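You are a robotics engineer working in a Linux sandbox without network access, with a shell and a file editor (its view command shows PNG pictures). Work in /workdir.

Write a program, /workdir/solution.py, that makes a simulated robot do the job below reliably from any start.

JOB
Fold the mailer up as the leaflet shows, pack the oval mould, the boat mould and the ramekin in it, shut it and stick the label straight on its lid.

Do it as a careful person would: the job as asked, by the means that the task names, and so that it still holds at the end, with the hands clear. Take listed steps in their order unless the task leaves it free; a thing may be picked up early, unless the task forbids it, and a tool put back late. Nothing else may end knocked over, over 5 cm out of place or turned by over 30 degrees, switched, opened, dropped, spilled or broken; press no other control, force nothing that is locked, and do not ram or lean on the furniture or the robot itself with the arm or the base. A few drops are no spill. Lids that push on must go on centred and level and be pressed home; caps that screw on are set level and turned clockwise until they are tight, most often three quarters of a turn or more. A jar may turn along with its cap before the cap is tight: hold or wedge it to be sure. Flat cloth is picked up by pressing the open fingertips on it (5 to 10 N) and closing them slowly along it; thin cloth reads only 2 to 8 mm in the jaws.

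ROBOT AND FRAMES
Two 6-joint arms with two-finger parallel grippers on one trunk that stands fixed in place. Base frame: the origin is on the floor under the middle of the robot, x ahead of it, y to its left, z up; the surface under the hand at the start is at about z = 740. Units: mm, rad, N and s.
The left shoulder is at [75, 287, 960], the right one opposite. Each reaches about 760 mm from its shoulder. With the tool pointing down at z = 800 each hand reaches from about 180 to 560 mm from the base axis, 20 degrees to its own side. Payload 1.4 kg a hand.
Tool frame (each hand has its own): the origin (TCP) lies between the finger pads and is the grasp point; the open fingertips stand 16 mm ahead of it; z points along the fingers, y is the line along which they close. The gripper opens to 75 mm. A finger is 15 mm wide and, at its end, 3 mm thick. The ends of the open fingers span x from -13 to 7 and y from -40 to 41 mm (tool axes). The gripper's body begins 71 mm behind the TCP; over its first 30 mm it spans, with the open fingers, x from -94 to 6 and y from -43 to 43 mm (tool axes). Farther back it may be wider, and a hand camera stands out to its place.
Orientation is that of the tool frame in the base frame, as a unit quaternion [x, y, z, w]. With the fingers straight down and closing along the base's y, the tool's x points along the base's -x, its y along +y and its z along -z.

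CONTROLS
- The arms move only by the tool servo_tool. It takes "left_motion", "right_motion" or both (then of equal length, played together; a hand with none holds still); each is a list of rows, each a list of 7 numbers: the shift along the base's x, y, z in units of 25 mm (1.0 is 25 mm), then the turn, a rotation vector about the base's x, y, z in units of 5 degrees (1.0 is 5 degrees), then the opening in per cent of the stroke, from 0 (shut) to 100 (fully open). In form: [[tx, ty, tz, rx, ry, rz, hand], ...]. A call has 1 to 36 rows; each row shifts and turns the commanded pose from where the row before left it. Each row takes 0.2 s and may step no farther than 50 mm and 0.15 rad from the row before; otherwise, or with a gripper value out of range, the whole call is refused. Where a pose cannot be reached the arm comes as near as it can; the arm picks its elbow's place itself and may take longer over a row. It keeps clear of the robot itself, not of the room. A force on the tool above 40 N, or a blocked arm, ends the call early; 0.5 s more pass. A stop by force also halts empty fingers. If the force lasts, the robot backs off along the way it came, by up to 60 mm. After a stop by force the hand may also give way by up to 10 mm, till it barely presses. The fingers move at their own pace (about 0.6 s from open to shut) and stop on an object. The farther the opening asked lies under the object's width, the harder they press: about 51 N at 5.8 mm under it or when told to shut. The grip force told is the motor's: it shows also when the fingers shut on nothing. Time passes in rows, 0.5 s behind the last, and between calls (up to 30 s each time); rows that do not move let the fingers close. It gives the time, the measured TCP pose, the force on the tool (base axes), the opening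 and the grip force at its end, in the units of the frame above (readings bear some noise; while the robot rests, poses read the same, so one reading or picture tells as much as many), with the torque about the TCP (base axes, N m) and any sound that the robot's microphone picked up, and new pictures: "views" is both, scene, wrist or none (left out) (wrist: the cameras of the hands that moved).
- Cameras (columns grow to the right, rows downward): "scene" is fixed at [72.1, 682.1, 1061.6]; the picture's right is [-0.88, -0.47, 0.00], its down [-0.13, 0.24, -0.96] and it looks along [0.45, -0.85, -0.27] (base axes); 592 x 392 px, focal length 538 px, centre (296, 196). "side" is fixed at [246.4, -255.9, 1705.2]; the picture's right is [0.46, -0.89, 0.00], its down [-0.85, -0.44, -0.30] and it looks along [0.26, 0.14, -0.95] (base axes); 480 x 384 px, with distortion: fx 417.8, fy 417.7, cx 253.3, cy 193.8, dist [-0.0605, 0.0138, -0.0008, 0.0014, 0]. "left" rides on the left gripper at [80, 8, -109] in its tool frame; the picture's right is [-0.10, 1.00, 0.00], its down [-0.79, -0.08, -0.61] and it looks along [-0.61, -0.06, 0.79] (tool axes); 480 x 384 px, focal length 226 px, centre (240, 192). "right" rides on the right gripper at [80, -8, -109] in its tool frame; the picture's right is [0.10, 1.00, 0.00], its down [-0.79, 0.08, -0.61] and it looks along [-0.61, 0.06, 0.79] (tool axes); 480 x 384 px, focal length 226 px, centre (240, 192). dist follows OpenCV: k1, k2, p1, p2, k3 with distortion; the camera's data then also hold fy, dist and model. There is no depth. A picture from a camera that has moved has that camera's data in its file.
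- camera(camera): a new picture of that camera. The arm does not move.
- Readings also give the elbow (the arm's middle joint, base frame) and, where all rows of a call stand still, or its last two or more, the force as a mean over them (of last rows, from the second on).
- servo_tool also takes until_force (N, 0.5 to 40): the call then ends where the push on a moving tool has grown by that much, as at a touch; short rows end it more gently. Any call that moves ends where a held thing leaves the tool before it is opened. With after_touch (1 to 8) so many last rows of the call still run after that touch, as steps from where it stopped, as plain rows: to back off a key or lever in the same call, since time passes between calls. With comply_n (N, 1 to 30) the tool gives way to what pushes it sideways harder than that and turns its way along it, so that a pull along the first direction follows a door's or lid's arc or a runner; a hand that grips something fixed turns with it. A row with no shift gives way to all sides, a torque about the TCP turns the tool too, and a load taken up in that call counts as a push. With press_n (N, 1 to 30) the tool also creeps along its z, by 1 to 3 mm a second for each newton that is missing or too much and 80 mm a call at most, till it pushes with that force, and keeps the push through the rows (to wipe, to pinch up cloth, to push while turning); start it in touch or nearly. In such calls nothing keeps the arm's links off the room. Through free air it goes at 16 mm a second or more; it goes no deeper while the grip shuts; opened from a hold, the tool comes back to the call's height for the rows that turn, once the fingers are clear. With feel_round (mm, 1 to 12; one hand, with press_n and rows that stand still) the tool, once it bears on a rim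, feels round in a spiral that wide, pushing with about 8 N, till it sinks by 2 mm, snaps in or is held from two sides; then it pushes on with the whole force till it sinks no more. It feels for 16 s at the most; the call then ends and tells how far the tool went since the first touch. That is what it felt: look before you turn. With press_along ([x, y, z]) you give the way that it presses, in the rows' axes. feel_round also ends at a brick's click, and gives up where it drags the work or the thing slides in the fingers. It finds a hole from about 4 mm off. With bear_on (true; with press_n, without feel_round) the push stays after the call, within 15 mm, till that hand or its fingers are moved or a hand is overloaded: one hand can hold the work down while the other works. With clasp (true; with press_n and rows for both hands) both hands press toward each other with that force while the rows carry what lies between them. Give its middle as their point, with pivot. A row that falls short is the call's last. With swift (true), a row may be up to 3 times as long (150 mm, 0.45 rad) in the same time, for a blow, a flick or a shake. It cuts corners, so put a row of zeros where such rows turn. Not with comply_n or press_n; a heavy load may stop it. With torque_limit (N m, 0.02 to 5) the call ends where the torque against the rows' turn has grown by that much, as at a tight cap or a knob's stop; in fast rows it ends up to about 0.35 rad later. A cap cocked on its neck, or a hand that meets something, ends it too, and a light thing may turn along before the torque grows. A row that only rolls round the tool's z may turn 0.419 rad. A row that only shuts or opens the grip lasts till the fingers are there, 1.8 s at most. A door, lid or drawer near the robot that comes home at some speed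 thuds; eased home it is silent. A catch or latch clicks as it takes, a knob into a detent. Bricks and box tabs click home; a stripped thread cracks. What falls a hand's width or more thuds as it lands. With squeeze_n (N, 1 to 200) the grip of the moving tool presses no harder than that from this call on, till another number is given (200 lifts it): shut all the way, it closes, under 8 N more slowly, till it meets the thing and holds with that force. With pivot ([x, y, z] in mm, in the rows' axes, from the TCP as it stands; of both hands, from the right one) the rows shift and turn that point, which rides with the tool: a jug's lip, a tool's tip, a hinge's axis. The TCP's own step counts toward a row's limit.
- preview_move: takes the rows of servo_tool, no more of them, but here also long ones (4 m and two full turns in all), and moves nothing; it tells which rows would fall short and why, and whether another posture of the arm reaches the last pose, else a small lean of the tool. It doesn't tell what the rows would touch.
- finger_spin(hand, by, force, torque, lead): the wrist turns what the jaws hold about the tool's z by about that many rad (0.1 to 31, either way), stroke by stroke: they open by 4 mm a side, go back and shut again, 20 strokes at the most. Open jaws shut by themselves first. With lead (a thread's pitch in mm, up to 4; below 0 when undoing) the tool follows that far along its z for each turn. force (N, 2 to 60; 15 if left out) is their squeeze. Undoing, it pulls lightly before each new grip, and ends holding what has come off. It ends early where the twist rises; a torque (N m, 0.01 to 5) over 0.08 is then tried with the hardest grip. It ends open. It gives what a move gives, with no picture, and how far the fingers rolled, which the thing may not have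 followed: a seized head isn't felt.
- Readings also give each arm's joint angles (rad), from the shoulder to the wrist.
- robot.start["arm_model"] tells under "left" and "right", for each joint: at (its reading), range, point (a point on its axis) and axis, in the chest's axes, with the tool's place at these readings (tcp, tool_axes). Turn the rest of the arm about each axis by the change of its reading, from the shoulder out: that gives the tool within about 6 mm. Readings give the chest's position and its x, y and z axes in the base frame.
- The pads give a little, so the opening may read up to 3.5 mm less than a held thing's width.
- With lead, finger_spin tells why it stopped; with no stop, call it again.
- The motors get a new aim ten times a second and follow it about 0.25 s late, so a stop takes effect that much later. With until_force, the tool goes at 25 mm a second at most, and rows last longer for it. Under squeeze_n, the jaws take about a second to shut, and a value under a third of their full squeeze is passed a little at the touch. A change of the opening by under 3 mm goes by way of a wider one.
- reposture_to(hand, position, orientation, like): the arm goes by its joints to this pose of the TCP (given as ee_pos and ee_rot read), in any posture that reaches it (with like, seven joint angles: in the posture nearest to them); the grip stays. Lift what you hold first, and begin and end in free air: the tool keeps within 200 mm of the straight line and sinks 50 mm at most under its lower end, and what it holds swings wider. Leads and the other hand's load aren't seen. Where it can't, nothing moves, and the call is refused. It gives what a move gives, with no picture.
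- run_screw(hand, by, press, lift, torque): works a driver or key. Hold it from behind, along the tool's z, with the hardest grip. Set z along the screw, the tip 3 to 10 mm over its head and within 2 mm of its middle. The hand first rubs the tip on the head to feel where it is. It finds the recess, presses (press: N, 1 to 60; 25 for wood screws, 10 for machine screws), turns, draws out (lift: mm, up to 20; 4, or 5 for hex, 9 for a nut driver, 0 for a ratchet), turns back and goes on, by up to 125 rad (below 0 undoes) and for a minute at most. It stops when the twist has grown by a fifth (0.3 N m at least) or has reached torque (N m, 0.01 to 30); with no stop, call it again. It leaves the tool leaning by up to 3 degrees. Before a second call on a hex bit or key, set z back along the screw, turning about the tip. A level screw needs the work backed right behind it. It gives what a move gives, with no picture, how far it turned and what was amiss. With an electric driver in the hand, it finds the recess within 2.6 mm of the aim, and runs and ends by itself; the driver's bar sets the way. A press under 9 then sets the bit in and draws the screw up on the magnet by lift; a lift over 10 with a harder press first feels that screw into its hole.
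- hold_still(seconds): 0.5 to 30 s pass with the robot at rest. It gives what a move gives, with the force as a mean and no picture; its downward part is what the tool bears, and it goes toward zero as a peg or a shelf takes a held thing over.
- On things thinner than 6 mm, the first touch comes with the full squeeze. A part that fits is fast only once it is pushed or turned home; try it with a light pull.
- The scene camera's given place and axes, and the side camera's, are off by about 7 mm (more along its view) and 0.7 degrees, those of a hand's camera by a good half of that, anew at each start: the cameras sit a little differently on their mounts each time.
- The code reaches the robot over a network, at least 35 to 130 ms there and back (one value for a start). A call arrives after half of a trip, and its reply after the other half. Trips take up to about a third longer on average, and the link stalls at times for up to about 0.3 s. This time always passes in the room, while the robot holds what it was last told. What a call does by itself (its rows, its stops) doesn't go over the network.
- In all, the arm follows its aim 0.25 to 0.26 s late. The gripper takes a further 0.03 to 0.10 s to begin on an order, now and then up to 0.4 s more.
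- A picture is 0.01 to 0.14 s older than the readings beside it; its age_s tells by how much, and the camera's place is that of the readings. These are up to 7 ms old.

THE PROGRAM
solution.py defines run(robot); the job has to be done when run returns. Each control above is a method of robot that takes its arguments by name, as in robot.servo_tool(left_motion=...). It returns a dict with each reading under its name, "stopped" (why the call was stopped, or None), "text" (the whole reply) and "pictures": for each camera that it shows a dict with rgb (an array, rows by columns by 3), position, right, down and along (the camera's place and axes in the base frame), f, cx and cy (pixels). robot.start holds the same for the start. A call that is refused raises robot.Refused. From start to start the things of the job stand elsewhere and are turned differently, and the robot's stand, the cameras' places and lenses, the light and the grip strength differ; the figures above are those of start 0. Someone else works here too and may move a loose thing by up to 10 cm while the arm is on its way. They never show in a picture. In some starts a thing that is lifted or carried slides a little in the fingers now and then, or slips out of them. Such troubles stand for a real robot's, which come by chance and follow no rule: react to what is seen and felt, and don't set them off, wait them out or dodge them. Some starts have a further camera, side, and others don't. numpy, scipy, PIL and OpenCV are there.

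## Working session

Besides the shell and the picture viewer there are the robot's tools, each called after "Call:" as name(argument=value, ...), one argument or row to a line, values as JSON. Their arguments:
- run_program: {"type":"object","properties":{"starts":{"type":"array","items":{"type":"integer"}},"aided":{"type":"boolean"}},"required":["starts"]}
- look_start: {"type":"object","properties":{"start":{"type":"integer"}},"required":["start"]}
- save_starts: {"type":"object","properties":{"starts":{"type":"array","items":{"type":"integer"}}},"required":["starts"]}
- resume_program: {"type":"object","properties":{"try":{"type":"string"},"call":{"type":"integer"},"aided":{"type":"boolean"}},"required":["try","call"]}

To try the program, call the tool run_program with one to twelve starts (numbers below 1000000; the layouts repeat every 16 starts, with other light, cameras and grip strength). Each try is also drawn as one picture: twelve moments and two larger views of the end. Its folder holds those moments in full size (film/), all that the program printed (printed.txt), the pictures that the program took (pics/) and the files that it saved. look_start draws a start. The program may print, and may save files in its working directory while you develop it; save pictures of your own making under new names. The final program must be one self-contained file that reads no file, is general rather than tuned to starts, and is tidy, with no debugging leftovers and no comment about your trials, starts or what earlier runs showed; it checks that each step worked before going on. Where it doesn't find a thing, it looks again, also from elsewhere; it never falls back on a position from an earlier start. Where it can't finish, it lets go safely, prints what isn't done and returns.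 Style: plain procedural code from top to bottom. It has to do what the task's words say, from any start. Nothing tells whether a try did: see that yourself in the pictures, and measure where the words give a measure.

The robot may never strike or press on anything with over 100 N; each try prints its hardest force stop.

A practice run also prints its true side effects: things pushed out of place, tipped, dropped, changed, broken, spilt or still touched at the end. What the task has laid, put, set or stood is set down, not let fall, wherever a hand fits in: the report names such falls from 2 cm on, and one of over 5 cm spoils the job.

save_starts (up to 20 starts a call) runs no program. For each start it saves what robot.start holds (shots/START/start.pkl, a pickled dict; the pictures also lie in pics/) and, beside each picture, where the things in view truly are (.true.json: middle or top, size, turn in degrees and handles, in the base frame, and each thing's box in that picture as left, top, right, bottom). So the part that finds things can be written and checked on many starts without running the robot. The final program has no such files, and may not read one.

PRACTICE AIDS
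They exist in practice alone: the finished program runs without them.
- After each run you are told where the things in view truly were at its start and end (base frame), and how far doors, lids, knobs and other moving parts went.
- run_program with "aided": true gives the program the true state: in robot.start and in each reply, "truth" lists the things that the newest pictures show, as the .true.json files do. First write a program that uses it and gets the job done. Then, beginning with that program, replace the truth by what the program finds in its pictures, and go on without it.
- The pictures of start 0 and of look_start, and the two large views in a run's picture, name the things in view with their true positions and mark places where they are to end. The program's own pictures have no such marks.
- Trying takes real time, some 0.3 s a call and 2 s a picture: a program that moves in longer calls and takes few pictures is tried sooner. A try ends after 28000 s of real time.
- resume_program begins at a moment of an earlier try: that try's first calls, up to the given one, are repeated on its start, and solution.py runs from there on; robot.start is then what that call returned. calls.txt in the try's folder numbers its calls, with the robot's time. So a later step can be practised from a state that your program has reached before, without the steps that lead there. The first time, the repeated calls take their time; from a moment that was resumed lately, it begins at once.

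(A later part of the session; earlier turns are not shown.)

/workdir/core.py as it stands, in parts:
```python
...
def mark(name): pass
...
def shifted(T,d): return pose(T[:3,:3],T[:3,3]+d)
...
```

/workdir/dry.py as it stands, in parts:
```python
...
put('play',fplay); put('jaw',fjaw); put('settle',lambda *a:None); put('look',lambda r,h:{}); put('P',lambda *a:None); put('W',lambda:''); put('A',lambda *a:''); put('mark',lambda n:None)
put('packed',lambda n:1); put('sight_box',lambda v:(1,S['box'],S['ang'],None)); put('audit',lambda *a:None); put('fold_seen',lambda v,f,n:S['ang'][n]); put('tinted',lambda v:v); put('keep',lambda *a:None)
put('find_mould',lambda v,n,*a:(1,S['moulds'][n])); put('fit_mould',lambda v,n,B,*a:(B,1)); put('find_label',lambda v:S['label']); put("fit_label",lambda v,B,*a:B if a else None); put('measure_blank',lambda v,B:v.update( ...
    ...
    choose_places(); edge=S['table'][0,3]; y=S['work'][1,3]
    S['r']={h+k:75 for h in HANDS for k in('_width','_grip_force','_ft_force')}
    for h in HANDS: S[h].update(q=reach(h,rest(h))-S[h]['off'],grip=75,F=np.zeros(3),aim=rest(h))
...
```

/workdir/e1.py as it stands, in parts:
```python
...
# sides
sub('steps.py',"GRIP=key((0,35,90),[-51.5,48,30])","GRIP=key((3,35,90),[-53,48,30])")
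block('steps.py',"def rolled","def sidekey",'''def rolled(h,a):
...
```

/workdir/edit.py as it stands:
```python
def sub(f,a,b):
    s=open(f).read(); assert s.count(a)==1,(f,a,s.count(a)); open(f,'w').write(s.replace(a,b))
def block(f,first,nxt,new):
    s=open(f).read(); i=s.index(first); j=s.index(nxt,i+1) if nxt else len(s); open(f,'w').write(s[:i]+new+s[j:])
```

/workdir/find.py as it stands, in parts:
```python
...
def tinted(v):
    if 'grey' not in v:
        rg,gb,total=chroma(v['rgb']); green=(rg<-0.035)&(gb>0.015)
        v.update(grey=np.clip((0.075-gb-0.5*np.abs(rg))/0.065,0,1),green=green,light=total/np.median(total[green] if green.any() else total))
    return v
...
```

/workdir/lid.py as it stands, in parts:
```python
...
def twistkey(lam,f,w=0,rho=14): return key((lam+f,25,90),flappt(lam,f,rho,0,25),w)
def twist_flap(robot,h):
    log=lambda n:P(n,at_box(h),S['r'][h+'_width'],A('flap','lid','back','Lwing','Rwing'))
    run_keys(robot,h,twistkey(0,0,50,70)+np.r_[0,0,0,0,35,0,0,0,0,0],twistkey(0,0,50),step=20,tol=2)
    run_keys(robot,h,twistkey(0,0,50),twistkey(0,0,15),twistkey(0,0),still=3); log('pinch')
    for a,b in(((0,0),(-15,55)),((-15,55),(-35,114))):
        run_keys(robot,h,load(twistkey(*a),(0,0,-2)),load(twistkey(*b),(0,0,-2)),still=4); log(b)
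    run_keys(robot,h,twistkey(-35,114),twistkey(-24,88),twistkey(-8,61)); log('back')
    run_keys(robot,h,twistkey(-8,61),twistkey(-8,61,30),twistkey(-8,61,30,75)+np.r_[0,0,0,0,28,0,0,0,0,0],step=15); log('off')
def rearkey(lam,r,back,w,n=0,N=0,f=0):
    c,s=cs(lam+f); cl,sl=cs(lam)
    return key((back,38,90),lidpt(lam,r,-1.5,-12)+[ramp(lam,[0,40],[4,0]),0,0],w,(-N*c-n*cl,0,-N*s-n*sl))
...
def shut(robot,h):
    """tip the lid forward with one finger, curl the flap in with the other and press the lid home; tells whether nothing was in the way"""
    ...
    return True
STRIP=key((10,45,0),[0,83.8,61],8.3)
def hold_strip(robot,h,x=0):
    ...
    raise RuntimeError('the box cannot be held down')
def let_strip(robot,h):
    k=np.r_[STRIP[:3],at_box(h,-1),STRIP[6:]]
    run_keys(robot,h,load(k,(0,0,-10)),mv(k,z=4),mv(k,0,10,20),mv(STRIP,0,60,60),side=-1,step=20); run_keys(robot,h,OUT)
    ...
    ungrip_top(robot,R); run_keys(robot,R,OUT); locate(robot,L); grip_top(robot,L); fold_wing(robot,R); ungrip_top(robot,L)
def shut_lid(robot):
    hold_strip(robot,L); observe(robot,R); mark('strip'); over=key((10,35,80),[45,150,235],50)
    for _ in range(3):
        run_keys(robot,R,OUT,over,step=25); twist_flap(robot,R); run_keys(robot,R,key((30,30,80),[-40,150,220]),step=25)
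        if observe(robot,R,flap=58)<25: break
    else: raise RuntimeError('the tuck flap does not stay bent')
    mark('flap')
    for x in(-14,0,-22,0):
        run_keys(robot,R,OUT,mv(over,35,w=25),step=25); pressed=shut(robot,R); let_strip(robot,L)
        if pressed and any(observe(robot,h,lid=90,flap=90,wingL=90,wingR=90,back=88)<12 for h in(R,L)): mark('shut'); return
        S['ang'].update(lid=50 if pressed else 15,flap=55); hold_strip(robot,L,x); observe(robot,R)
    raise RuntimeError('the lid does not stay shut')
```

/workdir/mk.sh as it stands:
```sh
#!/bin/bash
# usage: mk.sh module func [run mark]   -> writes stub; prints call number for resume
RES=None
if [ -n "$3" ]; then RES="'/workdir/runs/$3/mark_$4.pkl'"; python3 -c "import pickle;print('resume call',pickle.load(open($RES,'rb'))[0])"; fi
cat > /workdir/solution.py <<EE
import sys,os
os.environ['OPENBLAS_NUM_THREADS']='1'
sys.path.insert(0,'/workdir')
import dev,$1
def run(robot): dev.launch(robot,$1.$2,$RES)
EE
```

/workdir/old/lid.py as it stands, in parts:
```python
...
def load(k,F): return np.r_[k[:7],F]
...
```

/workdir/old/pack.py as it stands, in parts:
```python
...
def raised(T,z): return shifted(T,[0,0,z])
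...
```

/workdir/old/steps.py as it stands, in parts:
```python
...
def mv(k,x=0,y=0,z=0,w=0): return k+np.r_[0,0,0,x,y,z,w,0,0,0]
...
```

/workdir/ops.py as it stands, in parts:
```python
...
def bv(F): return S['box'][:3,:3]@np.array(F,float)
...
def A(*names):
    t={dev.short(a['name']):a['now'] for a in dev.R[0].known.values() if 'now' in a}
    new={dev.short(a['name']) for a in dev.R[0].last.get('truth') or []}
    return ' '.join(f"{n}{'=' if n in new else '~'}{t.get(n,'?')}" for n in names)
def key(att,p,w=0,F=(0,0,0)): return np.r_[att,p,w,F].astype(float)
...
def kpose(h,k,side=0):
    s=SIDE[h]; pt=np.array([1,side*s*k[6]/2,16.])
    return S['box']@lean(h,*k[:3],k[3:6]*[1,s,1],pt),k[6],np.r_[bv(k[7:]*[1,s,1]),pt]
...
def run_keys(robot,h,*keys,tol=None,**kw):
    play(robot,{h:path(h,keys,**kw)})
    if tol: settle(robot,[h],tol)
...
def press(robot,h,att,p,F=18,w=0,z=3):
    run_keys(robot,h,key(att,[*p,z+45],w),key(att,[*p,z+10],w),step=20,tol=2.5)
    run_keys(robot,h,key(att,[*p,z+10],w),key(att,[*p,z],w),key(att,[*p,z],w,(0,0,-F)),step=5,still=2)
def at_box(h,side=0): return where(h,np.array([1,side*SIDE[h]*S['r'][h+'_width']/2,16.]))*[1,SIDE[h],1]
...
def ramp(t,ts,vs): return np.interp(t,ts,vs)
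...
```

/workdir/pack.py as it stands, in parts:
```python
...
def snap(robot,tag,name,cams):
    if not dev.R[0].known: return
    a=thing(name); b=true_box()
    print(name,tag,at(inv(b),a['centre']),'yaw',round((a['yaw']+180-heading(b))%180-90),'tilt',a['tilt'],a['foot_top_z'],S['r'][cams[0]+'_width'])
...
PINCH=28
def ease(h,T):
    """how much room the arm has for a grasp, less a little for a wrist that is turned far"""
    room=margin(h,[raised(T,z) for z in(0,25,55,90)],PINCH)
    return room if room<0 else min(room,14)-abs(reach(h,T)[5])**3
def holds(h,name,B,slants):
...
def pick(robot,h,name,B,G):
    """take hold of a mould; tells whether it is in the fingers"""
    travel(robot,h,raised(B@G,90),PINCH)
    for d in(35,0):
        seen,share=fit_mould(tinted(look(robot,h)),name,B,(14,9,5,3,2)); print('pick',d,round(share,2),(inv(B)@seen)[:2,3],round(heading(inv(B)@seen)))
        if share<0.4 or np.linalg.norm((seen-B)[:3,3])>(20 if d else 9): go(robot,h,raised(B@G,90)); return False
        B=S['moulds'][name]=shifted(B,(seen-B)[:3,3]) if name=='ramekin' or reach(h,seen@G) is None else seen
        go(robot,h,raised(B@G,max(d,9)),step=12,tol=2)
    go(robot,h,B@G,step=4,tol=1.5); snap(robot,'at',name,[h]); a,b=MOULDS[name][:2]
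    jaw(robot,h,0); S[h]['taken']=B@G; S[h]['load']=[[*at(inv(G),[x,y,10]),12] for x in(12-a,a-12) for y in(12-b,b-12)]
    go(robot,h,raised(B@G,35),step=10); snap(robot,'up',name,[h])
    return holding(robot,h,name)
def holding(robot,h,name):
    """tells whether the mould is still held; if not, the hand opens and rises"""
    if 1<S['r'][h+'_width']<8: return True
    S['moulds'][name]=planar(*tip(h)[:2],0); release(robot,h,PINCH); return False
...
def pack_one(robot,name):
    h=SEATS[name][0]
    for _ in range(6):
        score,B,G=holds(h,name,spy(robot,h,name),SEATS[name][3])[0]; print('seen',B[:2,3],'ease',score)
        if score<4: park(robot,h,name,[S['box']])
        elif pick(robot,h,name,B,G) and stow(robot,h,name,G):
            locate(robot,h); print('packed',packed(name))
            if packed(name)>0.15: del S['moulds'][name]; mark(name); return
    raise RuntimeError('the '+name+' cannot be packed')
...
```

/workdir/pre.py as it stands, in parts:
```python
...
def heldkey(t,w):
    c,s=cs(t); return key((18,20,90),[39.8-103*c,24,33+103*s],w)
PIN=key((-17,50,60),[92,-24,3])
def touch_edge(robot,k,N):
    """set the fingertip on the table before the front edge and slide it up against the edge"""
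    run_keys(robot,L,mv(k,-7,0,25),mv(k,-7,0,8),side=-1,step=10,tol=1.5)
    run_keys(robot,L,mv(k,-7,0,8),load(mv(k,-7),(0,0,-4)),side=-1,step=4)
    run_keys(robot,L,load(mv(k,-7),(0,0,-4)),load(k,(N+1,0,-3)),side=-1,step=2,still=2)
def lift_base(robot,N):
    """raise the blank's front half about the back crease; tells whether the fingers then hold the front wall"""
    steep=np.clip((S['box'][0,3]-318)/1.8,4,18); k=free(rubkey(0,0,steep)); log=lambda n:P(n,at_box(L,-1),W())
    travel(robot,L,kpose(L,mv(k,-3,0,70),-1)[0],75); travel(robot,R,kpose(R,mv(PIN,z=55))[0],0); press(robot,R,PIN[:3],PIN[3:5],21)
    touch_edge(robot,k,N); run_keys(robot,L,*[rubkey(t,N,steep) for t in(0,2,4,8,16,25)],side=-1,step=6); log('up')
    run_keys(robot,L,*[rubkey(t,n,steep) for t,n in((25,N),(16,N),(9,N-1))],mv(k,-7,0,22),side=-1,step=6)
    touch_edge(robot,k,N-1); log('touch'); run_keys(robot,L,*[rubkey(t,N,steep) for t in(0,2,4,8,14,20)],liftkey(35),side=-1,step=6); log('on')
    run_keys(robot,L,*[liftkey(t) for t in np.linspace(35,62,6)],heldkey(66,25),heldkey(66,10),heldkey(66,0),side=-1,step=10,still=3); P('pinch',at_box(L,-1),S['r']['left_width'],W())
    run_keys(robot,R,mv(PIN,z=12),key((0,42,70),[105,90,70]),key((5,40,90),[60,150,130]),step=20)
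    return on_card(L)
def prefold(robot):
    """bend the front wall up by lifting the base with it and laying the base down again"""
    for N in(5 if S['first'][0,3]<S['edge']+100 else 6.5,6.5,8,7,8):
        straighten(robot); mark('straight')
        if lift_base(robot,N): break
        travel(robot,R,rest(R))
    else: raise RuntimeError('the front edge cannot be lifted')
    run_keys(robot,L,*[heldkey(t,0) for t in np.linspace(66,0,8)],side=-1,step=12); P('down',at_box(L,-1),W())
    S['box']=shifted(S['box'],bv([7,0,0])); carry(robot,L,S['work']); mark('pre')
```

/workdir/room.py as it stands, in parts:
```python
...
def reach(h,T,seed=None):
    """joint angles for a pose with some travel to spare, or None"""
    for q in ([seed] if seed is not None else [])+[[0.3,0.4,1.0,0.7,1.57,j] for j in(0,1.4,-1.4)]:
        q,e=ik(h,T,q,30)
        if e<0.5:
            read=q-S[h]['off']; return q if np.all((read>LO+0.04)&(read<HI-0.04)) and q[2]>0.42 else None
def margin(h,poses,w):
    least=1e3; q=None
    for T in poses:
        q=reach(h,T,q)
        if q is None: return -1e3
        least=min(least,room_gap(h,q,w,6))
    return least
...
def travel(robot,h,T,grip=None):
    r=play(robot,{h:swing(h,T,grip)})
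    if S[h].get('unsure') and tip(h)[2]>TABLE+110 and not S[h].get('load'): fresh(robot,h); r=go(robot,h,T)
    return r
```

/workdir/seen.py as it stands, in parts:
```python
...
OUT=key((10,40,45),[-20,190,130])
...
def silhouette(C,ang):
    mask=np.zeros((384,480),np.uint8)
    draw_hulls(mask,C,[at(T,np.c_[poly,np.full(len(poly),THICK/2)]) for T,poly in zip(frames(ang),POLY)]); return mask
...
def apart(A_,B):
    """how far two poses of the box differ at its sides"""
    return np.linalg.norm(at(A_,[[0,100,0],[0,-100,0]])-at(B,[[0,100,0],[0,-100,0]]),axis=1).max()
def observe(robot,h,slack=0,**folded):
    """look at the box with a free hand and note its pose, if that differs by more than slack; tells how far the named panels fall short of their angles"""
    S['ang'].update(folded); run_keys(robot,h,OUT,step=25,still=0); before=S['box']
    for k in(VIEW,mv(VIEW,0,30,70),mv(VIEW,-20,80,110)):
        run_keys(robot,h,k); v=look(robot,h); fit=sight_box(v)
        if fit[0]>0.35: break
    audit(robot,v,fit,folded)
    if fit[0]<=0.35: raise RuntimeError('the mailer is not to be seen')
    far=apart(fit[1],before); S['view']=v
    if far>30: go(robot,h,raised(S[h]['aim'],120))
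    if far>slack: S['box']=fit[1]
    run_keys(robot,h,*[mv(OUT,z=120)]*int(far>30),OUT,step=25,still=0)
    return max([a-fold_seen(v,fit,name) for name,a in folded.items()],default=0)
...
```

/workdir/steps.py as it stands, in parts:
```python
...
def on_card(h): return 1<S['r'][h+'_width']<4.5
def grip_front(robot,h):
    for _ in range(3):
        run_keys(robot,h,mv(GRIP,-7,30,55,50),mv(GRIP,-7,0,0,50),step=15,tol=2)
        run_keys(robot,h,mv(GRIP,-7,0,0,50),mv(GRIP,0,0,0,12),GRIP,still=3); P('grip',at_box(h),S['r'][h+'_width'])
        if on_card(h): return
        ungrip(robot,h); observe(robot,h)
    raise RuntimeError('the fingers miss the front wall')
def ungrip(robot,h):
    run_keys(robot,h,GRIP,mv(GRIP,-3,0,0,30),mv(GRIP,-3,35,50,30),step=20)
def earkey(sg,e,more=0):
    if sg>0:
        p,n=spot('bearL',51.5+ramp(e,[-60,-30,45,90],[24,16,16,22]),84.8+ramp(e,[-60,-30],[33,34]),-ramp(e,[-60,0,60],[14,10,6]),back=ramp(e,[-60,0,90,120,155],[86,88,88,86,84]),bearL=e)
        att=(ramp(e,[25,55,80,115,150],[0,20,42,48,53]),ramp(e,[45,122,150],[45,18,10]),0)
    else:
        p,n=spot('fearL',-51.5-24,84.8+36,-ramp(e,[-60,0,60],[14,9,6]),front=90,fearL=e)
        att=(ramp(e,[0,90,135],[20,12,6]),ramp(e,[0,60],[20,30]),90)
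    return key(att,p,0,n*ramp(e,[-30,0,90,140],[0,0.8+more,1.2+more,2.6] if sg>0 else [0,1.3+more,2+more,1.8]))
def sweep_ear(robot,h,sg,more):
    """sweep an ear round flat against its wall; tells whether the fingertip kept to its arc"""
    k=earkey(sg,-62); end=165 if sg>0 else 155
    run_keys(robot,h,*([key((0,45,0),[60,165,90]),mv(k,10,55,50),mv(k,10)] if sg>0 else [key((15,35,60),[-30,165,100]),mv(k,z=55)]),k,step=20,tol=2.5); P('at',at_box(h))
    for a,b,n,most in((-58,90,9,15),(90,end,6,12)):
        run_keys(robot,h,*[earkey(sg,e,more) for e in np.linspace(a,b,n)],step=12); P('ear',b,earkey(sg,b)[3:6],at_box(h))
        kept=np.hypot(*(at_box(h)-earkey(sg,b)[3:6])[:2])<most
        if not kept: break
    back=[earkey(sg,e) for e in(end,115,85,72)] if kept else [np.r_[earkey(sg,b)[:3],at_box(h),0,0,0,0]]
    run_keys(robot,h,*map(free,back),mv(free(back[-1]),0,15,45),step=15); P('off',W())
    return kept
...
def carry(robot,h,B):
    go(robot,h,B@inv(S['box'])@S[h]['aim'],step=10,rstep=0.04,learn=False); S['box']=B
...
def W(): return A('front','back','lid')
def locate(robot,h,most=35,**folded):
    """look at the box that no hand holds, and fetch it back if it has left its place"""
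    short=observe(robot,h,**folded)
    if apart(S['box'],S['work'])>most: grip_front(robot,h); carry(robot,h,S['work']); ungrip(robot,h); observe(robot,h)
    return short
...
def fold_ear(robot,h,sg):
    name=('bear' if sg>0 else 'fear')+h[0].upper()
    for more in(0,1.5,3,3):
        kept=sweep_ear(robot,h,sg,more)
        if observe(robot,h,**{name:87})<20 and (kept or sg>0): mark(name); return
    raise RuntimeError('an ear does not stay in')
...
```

```bash
cd /workdir && cat > /tmp/e.py <<'EOF'
from edit import sub,block
block('pre.py',"    run_keys(robot,L,*[heldkey(t,0) for t in np.linspace(66,0,8)]",None,'''    for _ in range(3):
        run_keys(robot,L,*[mv(heldkey(t,0),ramp(t,[0,20,57,66],[-7,-12,-12,0])) for t in np.linspace(66,0,8)],side=-1,step=12); P('down',at_box(L,-1),W())
        if observe(robot,R,front=68,back=27)<14: break
        travel(robot,R,kpose(R,mv(PIN,z=55))[0],0); press(robot,R,PIN[:3],PIN[3:5],21)
        run_keys(robot,L,*[heldkey(t,0) for t in np.linspace(0,66,8)],side=-1,step=12); P('again',at_box(L,-1),W()); unpin(robot)
    else: raise RuntimeError('the back wall stays flat')
    carry(robot,L,S['work']); mark('pre')
''')
sub('pre.py',"    run_keys(robot,R,mv(PIN,z=12),key((0,42,70),[105,90,70]),key((5,40,90),[60,150,130]),step=20)\n    return on_card(L)","    unpin(robot); return on_card(L)")
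sub('pre.py',"def touch_edge(","def unpin(robot): run_keys(robot,R,mv(PIN,z=12),key((0,42,70),[105,90,70]),key((5,40,90),[60,150,130]),step=20)\ndef touch_edge(")
sub('steps.py',"((-58,90,9,15),(90,end,6,12))","((-58,90,9,15),(90,end,6,13 if sg>0 else 12))")
sub('steps.py',"kept=np.hypot(*(at_box(h)-earkey(sg,b)[3:6])[:2])<most","kept=np.hypot(*(at_box(h)-earkey(sg,b)[3:6])[:2])<most and not S['r']['stopped']")
sub('steps.py',"""    for more in(0,1.5,3,3):
        kept=sweep_ear(robot,h,sg,more)
        if observe(robot,h,**{name:87})<20 and (kept or sg>0): mark(name); return""","""    for more in(0,1.5,2.5,3):
        kept=sweep_ear(robot,h,sg,more)
        if observe(robot,h,**{name:87})<20 and (kept or more==3): mark(name); return""")
sub('steps.py',"[0,0.8+more,1.2+more,2.6] if","[0,0.8+more,1.2+more,2.6+more/2] if")
sub('seen.py',"far=apart(fit[1],before); S['view']=v","far=apart(fit[1],before); S.update(view=v,fit=fit)")
block('lid.py',"def twist_flap(","def rearkey(",'''def twist_flap(robot,h):
    log=lambda n:P(n,at_box(h),S['r'][h+'_width'],A('flap','lid','back','Lwing','Rwing'))
    f=S['ang'].get('flap',0)
    run_keys(robot,h,mv(twistkey(0,f,50,70),y=35),twistkey(0,f,50),step=20,tol=2)
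    run_keys(robot,h,twistkey(0,f,50),twistkey(0,f,15),twistkey(0,f),still=3); log('pinch')
    for a,b in(((0,f),(-15,55+f/2)),((-15,55+f/2),(-35,114))):
        run_keys(robot,h,load(twistkey(*a),(0,0,-2)),load(twistkey(*b),(0,0,-2)),still=4); log(b)
    run_keys(robot,h,twistkey(-35,114),twistkey(-24,88),twistkey(-8,61)); log('back')
    run_keys(robot,h,twistkey(-8,61),twistkey(-8,61,30),mv(twistkey(-8,61,30,75),y=28),step=15); log('off')
''')
block('lid.py',"STRIP=key(","def let_strip(",'''STRIP=key((10,45,0),[0,82,64],9.5)
def hold_strip(robot,h,x=0):
    """bear down on top of a side wall, which the lower fingertip first finds by pushing the box a little"""
    feel=key(STRIP[:3],[x,85,50],30); k=mv(STRIP,x); over=mv(k,0,6.5,11)
    for _ in range(3):
        locate(robot,h,60 if S['ang'].get('lid',0)<10 else 300); run_keys(robot,h,key((15,40,0),[-20,170,150],30),mv(feel,0,45,40),mv(feel,y=18),side=1,step=20,tol=1.5)
        run_keys(robot,h,mv(feel,y=18),load(feel,(0,-1,0)),side=1,step=4,still=2); P('felt',at_box(h,1))
        S['box']=shifted(S['box'],bv([0,SIDE[h]*(at_box(h,1)[1]-89.7),0]))
        run_keys(robot,h,mv(over,0,0,2,20),mv(over,0,4,4),over,side=-1,still=2,tol=1); P('over',at_box(h,-1),S['r'][h+'_width'])
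        run_keys(robot,h,over,k,load(k,(0,-1,-4)),load(k,(0,-2,-10)),side=-1,step=4,still=2); P('strip',at_box(h,-1),S['r'][h+'_width'])
        if 55<at_box(h,-1)[2]<69 and at_box(h,-1)[1]<88:
            k[3:6]=at_box(h,-1); run_keys(robot,h,load(k,(0,-2,-10)),load(k,(0,-2.5,-24)),side=-1,still=2); P('strip',at_box(h,-1),S['r'][h+'_ft_force'])
            if at_box(h,-1)[2]>50 and not S['r']['stopped']: return
        let_strip(robot,h); k=mv(STRIP,x)
    raise RuntimeError('the box cannot be held down')
''')
block('lid.py',"def shut_lid(",None,'''OVER=key((10,35,80),[45,150,235],50)
def bend_flap(robot,h):
    """bend the tuck flap till it stays at about sixty degrees"""
    for _ in range(3):
        run_keys(robot,h,OUT,OVER,step=25); twist_flap(robot,h); run_keys(robot,h,key((30,30,80),[-40,150,220]),step=25); short=observe(robot,h,flap=58)
        if short<25: mark('flap'); return
        S['ang']['flap']=max(58-short,0)
    raise RuntimeError('the tuck flap does not stay bent')
def reopen(robot,h):
    """push a lid that has sprung half open back till it stands upright"""
    spot=lambda x,z,y=-12:key((0,38,90),[x,y,z])
    run_keys(robot,h,OUT,spot(-105,160,130),spot(-105,160),spot(-105,82),step=20)
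    run_keys(robot,h,spot(-105,82),spot(-70,85),*[load(spot(*p),(1.5,0,0)) for p in((-35,110),(5,135),(42,150))],step=10); P('reopened',at_box(h),A('flap','lid','back'))
    run_keys(robot,h,spot(42,150),spot(-35,150),spot(-35,160,130),OUT,step=20); S['ang']['lid']=0; P('off',A('flap','lid','back'))
def gaping():
    """tells whether the moulds show within the outline of the shut box in the latest view of it"""
    v=tinted(S['view']); _,_,ang,C=S['fit']
    return v['grey'][cv2.erode(silhouette(C,ang),np.ones((7,7)))>v['mask']].mean()>0.015
def stays_shut(robot):
    """tells whether the lid is home, if need be after another push"""
    for h in(R,L,R,L):
        short=observe(robot,h,lid=90,flap=90,wingL=90,wingR=90,back=88)
        if gaping(): return False
        if short<12: return True
        above=key((10,35,90),[-30,0,150]); run_keys(robot,h,OUT,above,step=25); press(robot,h,above[:3],above[3:5],10,z=60); run_keys(robot,h,mv(above,z=-80),above,OUT,step=25)
    return False
def shut_lid(robot):
    for again,x in enumerate((0,-14,0,-22)):
        hold_strip(robot,L,x); observe(robot,R); mark('strip')
        if again: reopen(robot,R)
        bend_flap(robot,R); run_keys(robot,R,OUT,mv(OVER,35,w=25),step=25); pressed=shut(robot,R); let_strip(robot,L)
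        if pressed and stays_shut(robot): mark('shut'); return
        S['ang'].update(lid=55 if pressed else 20,flap=50)
    raise RuntimeError('the lid does not stay shut')
''')
sub('pack.py','''    """how much room the arm has for a grasp, less a little for a wrist that is turned far"""
    room=margin(h,[raised(T,z) for z in(0,25,55,90)],PINCH)
    return room if room<0 else min(room,14)-abs(reach(h,T)[5])**3''','''    """how much room the arm has for a grasp, less a little for a wrist that is turned far and for each time that it has missed"""
    room=margin(h,[raised(T,z) for z in(0,25,55,90)],PINCH); missed=sum(np.linalg.norm(at(T,[0,0,-100])-p)<20 for p in S.get('missed',[]))
    return room if room<0 else min(room,14)-abs(reach(h,T)[5])**3-6*missed''')
sub('pack.py',"""snap(robot,'up',name,[h])
    return holding(robot,h,name)""","""snap(robot,'up',name,[h])
    if holding(robot,h,name): return True
    S.setdefault('missed',[]).append(at(B@G,[0,0,-100])); return False""")
sub('pack.py',"    for _ in range(6):\n        score,B,G","    for _ in range(8):\n        score,B,G")
EOF
PYTHONPATH=. python3 /tmp/e.py && cat > x3.py <<'EOF'
"""dev: whole job with forced troubles in some starts"""
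import os,job,lid,pre,steps
from job import *
def once(mod,name,f):
    old=getattr(mod,name)
    def new(*a,**k): setattr(mod,name,old); print('FORCED',name); return f(old,*a,**k)
    setattr(mod,name,new)
def bad_shut(old,robot,h):
    k=rearkey(-24,85,0,75); run_keys(robot,h,mv(k,0,55,70),mv(k,0,15,25),k,side=1,step=15,tol=2)
    run_keys(robot,h,k,*[rearkey(l,80,-18,75,2) for l in(5,24,42,60,75,88)],side=1); P('bad',A('flap','lid','back'))
    run_keys(robot,h,rearkey(85,72,-15,50),rearkey(50,72,-10,50),key((10,45,90),[-10,130,170],40),side=1,step=15); return True
def run(robot):
    s=int(os.getcwd().split('start')[1])
    if s%3==0: once(lid,'shut',bad_shut)
    if s%6==1: once(pre,'observe',lambda old,*a,**k:old(*a,**k)+20)
    if s%6==2: once(steps,'sweep_ear',lambda old,*a,**k:old(*a,**k) and False)
    job.run(robot)
EOF
sed -i "s/put('packed',lambda n:1);/put('packed',lambda n:1); put('gaping',lambda:not S.get('gap') and not S.update(gap=1));/; s/for k in('_width','_grip_force','_ft_force')}/for k in('_width','_grip_force','_ft_force')}; S['r']['stopped']=None/" dry.py; cat chain.py | head -20; python3 dry.py 0 8 15
```

```text
from label import *
STEPS=[prepare,prefold,fold_walls,fold_ears,fold_sides,pack_moulds,fold_wings,shut_lid,stick_label]
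def whole(robot,first=0):
    if first: fresh(robot,L); fresh(robot,R)
    for step in STEPS[first:]: step(robot); mark('_'+step.__name__)
    for h in HANDS: travel(robot,h,rest(h))
    robot.camera(camera='scene'); print('DONE')
for k,step in enumerate(STEPS): globals()['from_'+step.__name__]=lambda robot,k=k:whole(robot,k)
def t(robot):
    S['ang']={**{n+t:90 for t in 'LR' for n in('outer','top','inner','fear','bear')},'front':89,'back':90}; whole(robot,5)
== 0 264 0 6 park:l table -2; observe:arms -14; sweep_ear:arms -10; roll_side:arms -4; tuck:arms -2; stow:r table 2; stow:l table 1; take_label:r feeder -2
== 8 200 -39 6 park:l table -2; observe:arms -12; fold_back:r leaflet -13; sweep_ear:r feeder 4; sweep_ear:arms -10; roll_side:arms -4; tuck:arms -2; raise_side:r feeder 3; roll_side:r feeder 1; park:r table -2; stow:r table 2; stow:l table 1; take_label:r feeder -2
== 15 198 39 6 park:l table -2; observe:arms -14; fold_back:r leaflet -11; sweep_ear:arms -10; roll_side:arms -4; tuck:arms -2; raise_side:r feeder 3; roll_side:r feeder -2; stow:r table 2; stow:l table 1; take_label:r feeder -2
```

```bash
cd /workdir && ./mk.sh x3 run; df -h . | tail -1
```

```text
/dev/vda        252G  6.1G   76G   8% /
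```

Call:
run_program(
  starts=[68,69,70,71,72,73,74,75,76,77,78,79],
  aided=true,
)

```text
start 68: the program ran to its end; ended at 1225 s after 723 calls; force stops 0; side effects: none; picture: runs/108_start68/film.png
truly, at the start (base frame, mm): mailer middle [435.0, 0.0, 741.0], turned -70.0 degrees; oval mould middle [453.0, -289.0, 749.0], turned 83.0 degrees; mailer inside top [439.0, 2.0, 743.0], turned -70.0 degrees; boat mould middle [370.0, 246.0, 748.0], turned 138.0 degrees; ramekin middle [561.0, 153.0, 754.0], turned -17.0 degrees; label middle [568.0, -385.0, 815.0], turned -93.0 degrees; mailer left front ear middle [324.0, 74.0, 741.0], turned to -0.0 degrees (shut 90.0, open 0.0); mailer left outer wall middle [394.0, 111.0, 741.0], turned to 0.0 degrees (shut 90.0, open 0.0); mailer right front ear middle [398.0, -128.0, 741.0], turned to -0.0 degrees (shut 90.0, open 0.0); mailer left wall top middle [383.0, 141.0, 741.0], turned to 0.0 degrees (shut 90.0, open 0.0); mailer front wall middle [360.0, -27.0, 741.0], turned to -0.0 degrees (shut 90.0, open 0.0); mailer left inner wall middle [372.0, 170.0, 741.0], turned to 0.0 degrees (shut 90.0, open 0.0); mailer right wall top middle [487.0, -140.0, 741.0], turned to -0.0 degrees (shut 90.0, open 0.0); mailer right inner wall middle [498.0, -170.0, 741.0], turned to -0.0 degrees (shut 90.0, open 0.0); mailer right outer wall middle [476.0, -110.0, 741.0], turned to -0.0 degrees (shut 90.0, open 0.0); mailer left back ear middle [472.0, 128.0, 741.0], turned to 0.0 degrees (shut 90.0, open 0.0)
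truly, at the end (base frame, mm): mailer middle [374.0, 1.0, 741.0], turned -89.0 degrees; oval mould middle [370.0, 48.0, 752.0], turned 105.0 degrees; mailer inside top [378.0, 1.0, 743.0], turned -89.0 degrees; boat mould middle [367.0, -45.0, 751.0], turned 76.0 degrees; ramekin middle [385.0, -6.0, 754.0], turned 172.0 degrees; label middle [376.0, -16.0, 799.0], turned -89.0 degrees; mailer right wall top middle [376.0, -84.0, 800.0], turned to 83.5 degrees (shut 90.0, open 0.0); mailer right front ear middle [344.0, -85.0, 771.0], turned to 89.4 degrees (shut 90.0, open 0.0); mailer left wall top middle [372.0, 86.0, 799.0], turned to 94.0 degrees (shut 90.0, open 0.0); mailer right outer wall middle [376.0, -87.0, 771.0], turned to 89.5 degrees (shut 90.0, open 0.0); mailer right inner wall middle [375.0, -80.0, 772.0], turned to 95.7 degrees (shut 90.0, open 0.0); mailer right lid wing middle [376.0, -75.0, 776.0], turned to 92.2 degrees (shut 90.0, open 0.0); mailer right back ear middle [404.0, -83.0, 769.0], turned to 89.5 degrees (shut 90.0, open 0.0); plain silver cup middle [368.0, 350.0, 753.0], turned -128.0 degrees; mailer left front ear middle [341.0, 86.0, 771.0], turned to 89.4 degrees (shut 90.0, open 0.0); mailer left outer wall middle [372.0, 90.0, 771.0], turned to 89.5 degrees (shut 90.0, open 0.0)
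truly, parts that move: mailer left front ear turns from 90 (shut) to 0 (open) degrees: -0 at the start, -78.9 to 164.8 on the way, 89.4 at the end; mailer left outer wall turns from 90 (shut) to 0 (open) degrees: 0 at the start, -0.2 to 90.5 on the way, 89.5 at the end; mailer right front ear turns from 90 (shut) to 0 (open) degrees: -0 at the start, -78.9 to 165.1 on the way, 89.4 at the end; mailer left wall top turns from 90 (shut) to 0 (open) degrees: 0 at the start, 0 to 98.6 on the way, 94 at the end; mailer front wall turns from 90 (shut) to 0 (open) degrees: -0 at the start, -0 to 161.6 on the way, 85.2 at the end; mailer left inner wall turns from 90 (shut) to 0 (open) degrees: 0 at the start, -0.1 to 101.9 on the way, 85.3 at the end; mailer right wall top turns from 90 (shut) to 0 (open) degrees: -0 at the start, -0 to 98.5 on the way, 83.5 at the end; mailer right inner wall turns from 90 (shut) to 0 (open) degrees: -0 at the start, -0.1 to 109.1 on the way, 95.7 at the end

start 69: the program ran to its end; ended at 1301 s after 768 calls; force stops 0; side effects: none; picture: runs/108_start69/film.png
truly, at the start (base frame, mm): mailer middle [389.0, -88.0, 741.0], turned -85.0 degrees; oval mould middle [327.0, -413.0, 749.0], turned -169.0 degrees; mailer inside top [393.0, -88.0, 743.0], turned -85.0 degrees; boat mould middle [542.0, 178.0, 748.0], turned 101.0 degrees; ramekin middle [571.0, 95.0, 751.0], turned 87.0 degrees; label middle [509.0, -400.0, 815.0], turned -118.0 degrees; plain silver cup middle [318.0, 375.0, 753.0], turned -141.0 degrees; plain silver cup middle [318.0, 450.0, 753.0], turned -154.0 degrees; fluted gold cup middle [394.0, 375.0, 753.0], turned -141.0 degrees; fluted gold cup middle [394.0, 450.0, 753.0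], turned -154.0 degrees; plain silver cup middle [318.0, 300.0, 753.0], turned -128.0 degrees; plain silver cup middle [318.0, 525.0, 753.0], turned -167.0 degrees; fluted gold cup middle [394.0, 300.0, 753.0], turned -128.0 degrees; fluted gold cup middle [394.0, 525.0, 753.0], turned -167.0 degrees; mailer right front ear middle [319.0, -202.0, 741.0], turned to -0.0 degrees (shut 90.0, open 0.0); mailer right wall top middle [401.0, -237.0, 741.0], turned to -0.0 degrees (shut 90.0, open 0.0)
truly, at the end (base frame, mm): mailer middle [393.0, -56.0, 741.0], turned -91.0 degrees; oval mould middle [390.0, -9.0, 752.0], turned -82.0 degrees; mailer inside top [397.0, -56.0, 743.0], turned -91.0 degrees; boat mould middle [389.0, -102.0, 751.0], turned 75.0 degrees; ramekin middle [407.0, -63.0, 754.0], turned -87.0 degrees; label middle [392.0, -78.0, 799.0], turned -90.0 degrees; mailer right wall top middle [392.0, -141.0, 800.0], turned to 87.9 degrees (shut 90.0, open 0.0); mailer right front ear middle [362.0, -141.0, 770.0], turned to 89.4 degrees (shut 90.0, open 0.0); mailer right outer wall middle [392.0, -144.0, 771.0], turned to 89.5 degrees (shut 90.0, open 0.0); mailer right lid wing middle [393.0, -132.0, 776.0], turned to 92.7 degrees (shut 90.0, open 0.0); mailer right inner wall middle [392.0, -137.0, 772.0], turned to 91.4 degrees (shut 90.0, open 0.0); plain silver cup middle [318.0, 300.0, 753.0], turned -128.0 degrees; fluted gold cup middle [394.0, 300.0, 753.0], turned -128.0 degrees; mailer lid middle [393.0, -56.0, 797.0], turned to 91.3 degrees (shut 90.0, open 0.0); plain silver cup middle [318.0, 375.0, 753.0], turned -141.0 degrees; mailer front wall middle [340.0, -55.0, 770.0], turned to 86.4 degrees (shut 90.0, open 0.0)
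truly, parts that move: mailer right front ear turns from 90 (shut) to 0 (open) degrees: -0 at the start, -77.2 to 164.5 on the way, 89.4 at the end; mailer right wall top turns from 90 (shut) to 0 (open) degrees: -0 at the start, -0 to 99.1 on the way, 87.9 at the end; mailer left inner wall turns from 90 (shut) to 0 (open) degrees: -0 at the start, -0.1 to 109.5 on the way, 85.8 at the end; mailer left wall top turns from 90 (shut) to 0 (open) degrees: -0 at the start, -0 to 98.2 on the way, 93.5 at the end; mailer right outer wall turns from 90 (shut) to 0 (open) degrees: -0 at the start, -0 to 90.4 on the way, 89.5 at the end; mailer right inner wall turns from 90 (shut) to 0 (open) degrees: -0 at the start, -0 to 108.3 on the way, 91.4 at the end; mailer left front ear turns from 90 (shut) to 0 (open) degrees: -0 at the start, -77.2 to 164.8 on the way, 89.4 at the end; mailer front wall turns from 90 (shut) to 0 (open) degrees: 0 at the start, 0 to 160.9 on the way, 86.4 at the end

start 70: the program ran to its end; ended at 1205 s after 690 calls; force stops 0; side effects: none; picture: runs/108_start70/film.png
truly, at the start (base frame, mm): mailer middle [393.0, -22.0, 741.0], turned -92.0 degrees; oval mould middle [298.0, -469.0, 749.0], turned -139.0 degrees; mailer inside top [397.0, -22.0, 743.0], turned -92.0 degrees; boat mould middle [447.0, 225.0, 748.0], turned 81.0 degrees; ramekin middle [594.0, 95.0, 753.0], turned -46.0 degrees; label middle [503.0, -381.0, 815.0], turned -74.0 degrees; mailer left front ear middle [319.0, 89.0, 741.0], turned to -0.0 degrees (shut 90.0, open 0.0); mailer left outer wall middle [398.0, 96.0, 741.0], turned to -0.0 degrees (shut 90.0, open 0.0); mailer left wall top middle [399.0, 128.0, 741.0], turned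 to -0.0 degrees (shut 90.0, open 0.0); mailer left inner wall middle [401.0, 159.0, 741.0], turned to -0.0 degrees (shut 90.0, open 0.0); mailer front wall middle [313.0, -18.0, 741.0], turned to 0.0 degrees (shut 90.0, open 0.0); mailer left back ear middle [477.0, 82.0, 741.0], turned to 0.0 degrees (shut 90.0, open 0.0); mailer back wall middle [474.0, -25.0, 741.0], turned to -0.0 degrees (shut 90.0, open 0.0); mailer right inner wall middle [386.0, -203.0, 741.0], turned to 0.0 degrees (shut 90.0, open 0.0); plain silver cup middle [318.0, 300.0, 753.0], turned -128.0 degrees; mailer right wall top middle [387.0, -171.0, 741.0], turned to 0.0 degrees (shut 90.0, open 0.0)
truly, at the end (base frame, mm): mailer middle [390.0, -40.0, 741.0], turned -92.0 degrees; oval mould middle [387.0, 7.0, 752.0], turned -82.0 degrees; mailer inside top [394.0, -40.0, 743.0], turned -92.0 degrees; ramekin middle [407.0, -48.0, 754.0], turned 132.0 degrees; label middle [387.0, -62.0, 799.0], turned -93.0 degrees; mailer right wall top middle [387.0, -125.0, 800.0], turned to 87.9 degrees (shut 90.0, open 0.0); mailer right front ear middle [356.0, -124.0, 771.0], turned to 89.4 degrees (shut 90.0, open 0.0); mailer right outer wall middle [387.0, -129.0, 771.0], turned to 89.5 degrees (shut 90.0, open 0.0); mailer right lid wing middle [388.0, -116.0, 776.0], turned to 92.5 degrees (shut 90.0, open 0.0); mailer right inner wall middle [387.0, -121.0, 772.0], turned to 91.3 degrees (shut 90.0, open 0.0); plain silver cup middle [318.0, 300.0, 753.0], turned -128.0 degrees; mailer right back ear middle [415.0, -126.0, 769.0], turned to 89.5 degrees (shut 90.0, open 0.0); fluted gold cup middle [394.0, 300.0, 753.0], turned -128.0 degrees; mailer lid middle [390.0, -40.0, 797.0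], turned to 91.3 degrees (shut 90.0, open 0.0); plain silver cup middle [318.0, 375.0, 753.0], turned -141.0 degrees; mailer left wall top middle [393.0, 45.0, 799.0], turned to 94.3 degrees (shut 90.0, open 0.0)
truly, parts that move: mailer left front ear turns from 90 (shut) to 0 (open) degrees: -0 at the start, -77.7 to 165.8 on the way, 89.4 at the end; mailer left outer wall turns from 90 (shut) to 0 (open) degrees: -0 at the start, -0.2 to 90.5 on the way, 89.5 at the end; mailer left wall top turns from 90 (shut) to 0 (open) degrees: -0 at the start, -0 to 99.2 on the way, 94.3 at the end; mailer left inner wall turns from 90 (shut) to 0 (open) degrees: -0 at the start, -0.1 to 108.8 on the way, 85 at the end; mailer front wall turns from 90 (shut) to 0 (open) degrees: 0 at the start, 0 to 161.1 on the way, 85 at the end; mailer left back ear turns from 90 (shut) to 0 (open) degrees: 0 at the start, -40.6 to 172 on the way, 89.5 at the end; mailer back wall turns from 90 (shut) to 0 (open) degrees: -0 at the start, -0 to 161.7 on the way, 91.3 at the end; mailer right inner wall turns from 90 (shut) to 0 (open) degrees: 0 at the start, 0 to 103.5 on the way, 91.3 at the end

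start 71: the program ran to its end; ended at 1209 s after 744 calls; force stops 1, the hardest at 40 N; side effects: none; picture: runs/108_start71/film.png
truly, at the start (base frame, mm): mailer middle [430.0, -10.0, 741.0], turned -94.0 degrees; oval mould middle [424.0, -350.0, 749.0], turned 65.0 degrees; mailer inside top [434.0, -10.0, 743.0], turned -94.0 degrees; boat mould middle [415.0, 253.0, 748.0], turned -109.0 degrees; ramekin middle [595.0, 158.0, 751.0], turned -118.0 degrees; label middle [545.0, -293.0, 815.0], turned -79.0 degrees; mailer right front ear middle [342.0, -111.0, 741.0], turned to -0.0 degrees (shut 90.0, open 0.0); mailer left front ear middle [359.0, 103.0, 741.0], turned to -0.0 degrees (shut 90.0, open 0.0); mailer right outer wall middle [421.0, -127.0, 741.0], turned to -0.0 degrees (shut 90.0, open 0.0); mailer front wall middle [350.0, -4.0, 741.0], turned to 0.0 degrees (shut 90.0, open 0.0); mailer right wall top middle [418.0, -159.0, 741.0], turned to -0.0 degrees (shut 90.0, open 0.0); mailer left outer wall middle [438.0, 107.0, 741.0], turned to -0.0 degrees (shut 90.0, open 0.0); mailer right inner wall middle [416.0, -191.0, 741.0], turned to -0.0 degrees (shut 90.0, open 0.0); mailer left wall top middle [441.0, 140.0, 741.0], turned to -0.0 degrees (shut 90.0, open 0.0); mailer left inner wall middle [443.0, 171.0, 741.0], turned to -0.0 degrees (shut 90.0, open 0.0); mailer right back ear middle [500.0, -123.0, 741.0], turned to 0.0 degrees (shut 90.0, open 0.0)
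truly, at the end (base frame, mm): mailer middle [370.0, 30.0, 741.0], turned -90.0 degrees; oval mould middle [366.0, 74.0, 752.0], turned 105.0 degrees; mailer inside top [374.0, 30.0, 743.0], turned -90.0 degrees; boat mould middle [363.0, -14.0, 751.0], turned -102.0 degrees; ramekin middle [385.0, 23.0, 754.0], turned 119.0 degrees; label middle [378.0, 29.0, 799.0], turned -90.0 degrees; mailer left wall top middle [370.0, 115.0, 799.0], turned to 94.5 degrees (shut 90.0, open 0.0); mailer left front ear middle [338.0, 115.0, 771.0], turned to 89.4 degrees (shut 90.0, open 0.0); mailer left outer wall middle [370.0, 118.0, 771.0], turned to 89.5 degrees (shut 90.0, open 0.0); mailer left lid wing middle [371.0, 106.0, 776.0], turned to 92.0 degrees (shut 90.0, open 0.0); mailer left inner wall middle [370.0, 111.0, 771.0], turned to 84.8 degrees (shut 90.0, open 0.0); mailer left back ear middle [398.0, 115.0, 769.0], turned to 89.5 degrees (shut 90.0, open 0.0); plain silver cup middle [368.0, 350.0, 753.0], turned -128.0 degrees; mailer right wall top middle [371.0, -56.0, 800.0], turned to 89.0 degrees (shut 90.0, open 0.0); mailer right front ear middle [339.0, -56.0, 771.0], turned to 89.4 degrees (shut 90.0, open 0.0); mailer right outer wall middle [371.0, -59.0, 771.0], turned to 89.5 degrees (shut 90.0, open 0.0)
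truly, parts that move: mailer right front ear turns from 90 (shut) to 0 (open) degrees: -0 at the start, -78.8 to 162.7 on the way, 89.4 at the end; mailer left front ear turns from 90 (shut) to 0 (open) degrees: -0 at the start, -78.8 to 164.6 on the way, 89.4 at the end; mailer right outer wall turns from 90 (shut) to 0 (open) degrees: -0 at the start, -0 to 90.2 on the way, 89.5 at the end; mailer front wall turns from 90 (shut) to 0 (open) degrees: 0 at the start, 0 to 161.5 on the way, 85 at the end; mailer right wall top turns from 90 (shut) to 0 (open) degrees: -0 at the start, -0 to 98.9 on the way, 89 at the end; mailer left outer wall turns from 90 (shut) to 0 (open) degrees: -0 at the start, -0.2 to 90.5 on the way, 89.5 at the end; mailer right inner wall turns from 90 (shut) to 0 (open) degrees: -0 at the start, -0.1 to 108.7 on the way, 90.3 at the end; mailer left wall top turns from 90 (shut) to 0 (open) degrees: -0 at the start, -0 to 98.6 on the way, 94.5 at the end

start 72: the program ran to its end; ended at 1411 s after 838 calls; force stops 0; side effects: none; picture: runs/108_start72/film.png
truly, at the start (base frame, mm): mailer middle [275.0, -117.0, 741.0], turned -90.0 degrees; oval mould middle [281.0, -426.0, 749.0], turned -66.0 degrees; mailer inside top [279.0, -117.0, 743.0], turned -90.0 degrees; boat mould middle [511.0, 170.0, 748.0], turned 128.0 degrees; ramekin middle [419.0, 116.0, 751.0], turned -2.0 degrees; label middle [448.0, -364.0, 815.0], turned -71.0 degrees; plain silver cup middle [268.0, 375.0, 753.0], turned -141.0 degrees; fluted gold cup middle [344.0, 375.0, 753.0], turned -141.0 degrees; plain silver cup middle [268.0, 450.0, 753.0], turned -154.0 degrees; fluted gold cup middle [344.0, 450.0, 753.0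], turned -154.0 degrees; plain silver cup middle [268.0, 300.0, 753.0], turned -128.0 degrees; fluted gold cup middle [344.0, 300.0, 753.0], turned -128.0 degrees; plain silver cup middle [268.0, 525.0, 753.0], turned -167.0 degrees; fluted gold cup middle [344.0, 525.0, 753.0], turned -167.0 degrees; mailer right outer wall middle [276.0, -234.0, 741.0], turned to -0.0 degrees (shut 90.0, open 0.0); mailer right wall top middle [276.0, -267.0, 741.0], turned to -0.0 degrees (shut 90.0, open 0.0)
truly, at the end (base frame, mm): mailer middle [382.0, -52.0, 741.0], turned -91.0 degrees; oval mould middle [377.0, -6.0, 752.0], turned -83.0 degrees; mailer inside top [386.0, -52.0, 743.0], turned -91.0 degrees; boat mould middle [382.0, -101.0, 751.0], turned 66.0 degrees; ramekin middle [395.0, -59.0, 754.0], turned -146.0 degrees; label middle [381.0, -71.0, 799.0], turned -91.0 degrees; mailer right wall top middle [380.0, -137.0, 800.0], turned to 90.2 degrees (shut 90.0, open 0.0); mailer right front ear middle [349.0, -136.0, 771.0], turned to 89.4 degrees (shut 90.0, open 0.0); mailer right outer wall middle [380.0, -140.0, 771.0], turned to 89.5 degrees (shut 90.0, open 0.0); mailer right lid wing middle [381.0, -128.0, 776.0], turned to 92.1 degrees (shut 90.0, open 0.0); mailer right inner wall middle [380.0, -133.0, 771.0], turned to 89.1 degrees (shut 90.0, open 0.0); fluted gold cup middle [344.0, 300.0, 753.0], turned -128.0 degrees; plain silver cup middle [268.0, 300.0, 753.0], turned -128.0 degrees; mailer lid middle [382.0, -52.0, 797.0], turned to 91.3 degrees (shut 90.0, open 0.0); mailer front wall middle [328.0, -51.0, 770.0], turned to 84.8 degrees (shut 90.0, open 0.0); fluted gold cup middle [344.0, 375.0, 753.0], turned -141.0 degrees
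truly, parts that move: mailer right outer wall turns from 90 (shut) to 0 (open) degrees: -0 at the start, -0 to 90.4 on the way, 89.5 at the end; mailer right wall top turns from 90 (shut) to 0 (open) degrees: -0 at the start, -0 to 98.5 on the way, 90.2 at the end; mailer left inner wall turns from 90 (shut) to 0 (open) degrees: -0 at the start, -0.1 to 112.4 on the way, 85.3 at the end; mailer right inner wall turns from 90 (shut) to 0 (open) degrees: -0 at the start, -0.1 to 106.8 on the way, 89.1 at the end; mailer right front ear turns from 90 (shut) to 0 (open) degrees: -0 at the start, -73 to 165 on the way, 89.4 at the end; mailer right back ear turns from 90 (shut) to 0 (open) degrees: 0 at the start, -78.8 to 172 on the way, 89.5 at the end; mailer left wall top turns from 90 (shut) to 0 (open) degrees: -0 at the start, -0 to 98.6 on the way, 94 at the end; mailer left outer wall turns from 90 (shut) to 0 (open) degrees: -0 at the start, -0.3 to 90.5 on the way, 89.5 at the end

start 73: the program ran to its end; ended at 1256 s after 736 calls; force stops 0; side effects: none; picture: runs/108_start73/film.png
truly, at the start (base frame, mm): mailer middle [419.0, -167.0, 741.0], turned -55.0 degrees; oval mould middle [400.0, -395.0, 749.0], turned -60.0 degrees; mailer inside top [422.0, -165.0, 743.0], turned -55.0 degrees; boat mould middle [394.0, 114.0, 748.0], turned -74.0 degrees; ramekin middle [522.0, 110.0, 751.0], turned -141.0 degrees; label middle [581.0, -469.0, 815.0], turned -108.0 degrees; plain silver cup middle [368.0, 400.0, 753.0], turned -154.0 degrees; plain silver cup middle [368.0, 325.0, 753.0], turned -141.0 degrees; plain silver cup middle [368.0, 475.0, 753.0], turned -167.0 degrees; fluted gold cup middle [444.0, 400.0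, 753.0], turned -154.0 degrees; plain silver cup middle [368.0, 250.0, 753.0], turned -128.0 degrees; fluted gold cup middle [444.0, 325.0, 753.0], turned -141.0 degrees; mailer front wall middle [353.0, -213.0, 741.0], turned to 0.0 degrees (shut 90.0, open 0.0); fluted gold cup middle [444.0, 475.0, 753.0], turned -167.0 degrees; mailer right front ear middle [415.0, -300.0, 741.0], turned to -0.0 degrees (shut 90.0, open 0.0); fluted gold cup middle [444.0, 250.0, 753.0], turned -128.0 degrees
truly, at the end (base frame, mm): mailer middle [396.0, -57.0, 741.0], turned -91.0 degrees; oval mould middle [394.0, -12.0, 752.0], turned -77.0 degrees; mailer inside top [400.0, -57.0, 743.0], turned -91.0 degrees; boat mould middle [388.0, -110.0, 751.0], turned -112.0 degrees; ramekin middle [406.0, -72.0, 754.0], turned 78.0 degrees; label middle [393.0, -76.0, 799.0], turned -91.0 degrees; mailer right wall top middle [394.0, -142.0, 800.0], turned to 87.0 degrees (shut 90.0, open 0.0); mailer right front ear middle [363.0, -142.0, 771.0], turned to 89.4 degrees (shut 90.0, open 0.0); mailer right outer wall middle [394.0, -146.0, 771.0], turned to 89.5 degrees (shut 90.0, open 0.0); mailer right lid wing middle [395.0, -134.0, 776.0], turned to 90.8 degrees (shut 90.0, open 0.0); mailer right inner wall middle [394.0, -139.0, 772.0], turned to 92.2 degrees (shut 90.0, open 0.0); plain silver cup middle [368.0, 250.0, 753.0], turned -128.0 degrees; mailer right back ear middle [423.0, -143.0, 769.0], turned to 89.5 degrees (shut 90.0, open 0.0); plain silver cup middle [368.0, 325.0, 753.0], turned -141.0 degrees; fluted gold cup middle [444.0, 250.0, 753.0], turned -128.0 degrees; mailer lid middle [396.0, -57.0, 797.0], turned to 91.3 degrees (shut 90.0, open 0.0)
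truly, parts that move: mailer front wall turns from 90 (shut) to 0 (open) degrees: 0 at the start, 0 to 160.9 on the way, 84.7 at the end; mailer right front ear turns from 90 (shut) to 0 (open) degrees: -0 at the start, -77.1 to 165.3 on the way, 89.4 at the end; mailer left front ear turns from 90 (shut) to 0 (open) degrees: -0 at the start, -77.1 to 165 on the way, 89.4 at the end; mailer left inner wall turns from 90 (shut) to 0 (open) degrees: -0 at the start, -0.1 to 107.4 on the way, 85.7 at the end; mailer left outer wall turns from 90 (shut) to 0 (open) degrees: -0 at the start, -0.2 to 90.5 on the way, 89.5 at the end; mailer left wall top turns from 90 (shut) to 0 (open) degrees: -0 at the start, -0 to 99 on the way, 93.5 at the end; mailer right outer wall turns from 90 (shut) to 0 (open) degrees: -0 at the start, -0 to 90.4 on the way, 89.5 at the end; mailer right wall top turns from 90 (shut) to 0 (open) degrees: -0 at the start, -0 to 99 on the way, 87 at the end

start 74: the program ran to its end; ended at 1195 s after 681 calls; force stops 1, the hardest at 40 N; side effects: none; picture: runs/108_start74/film.png
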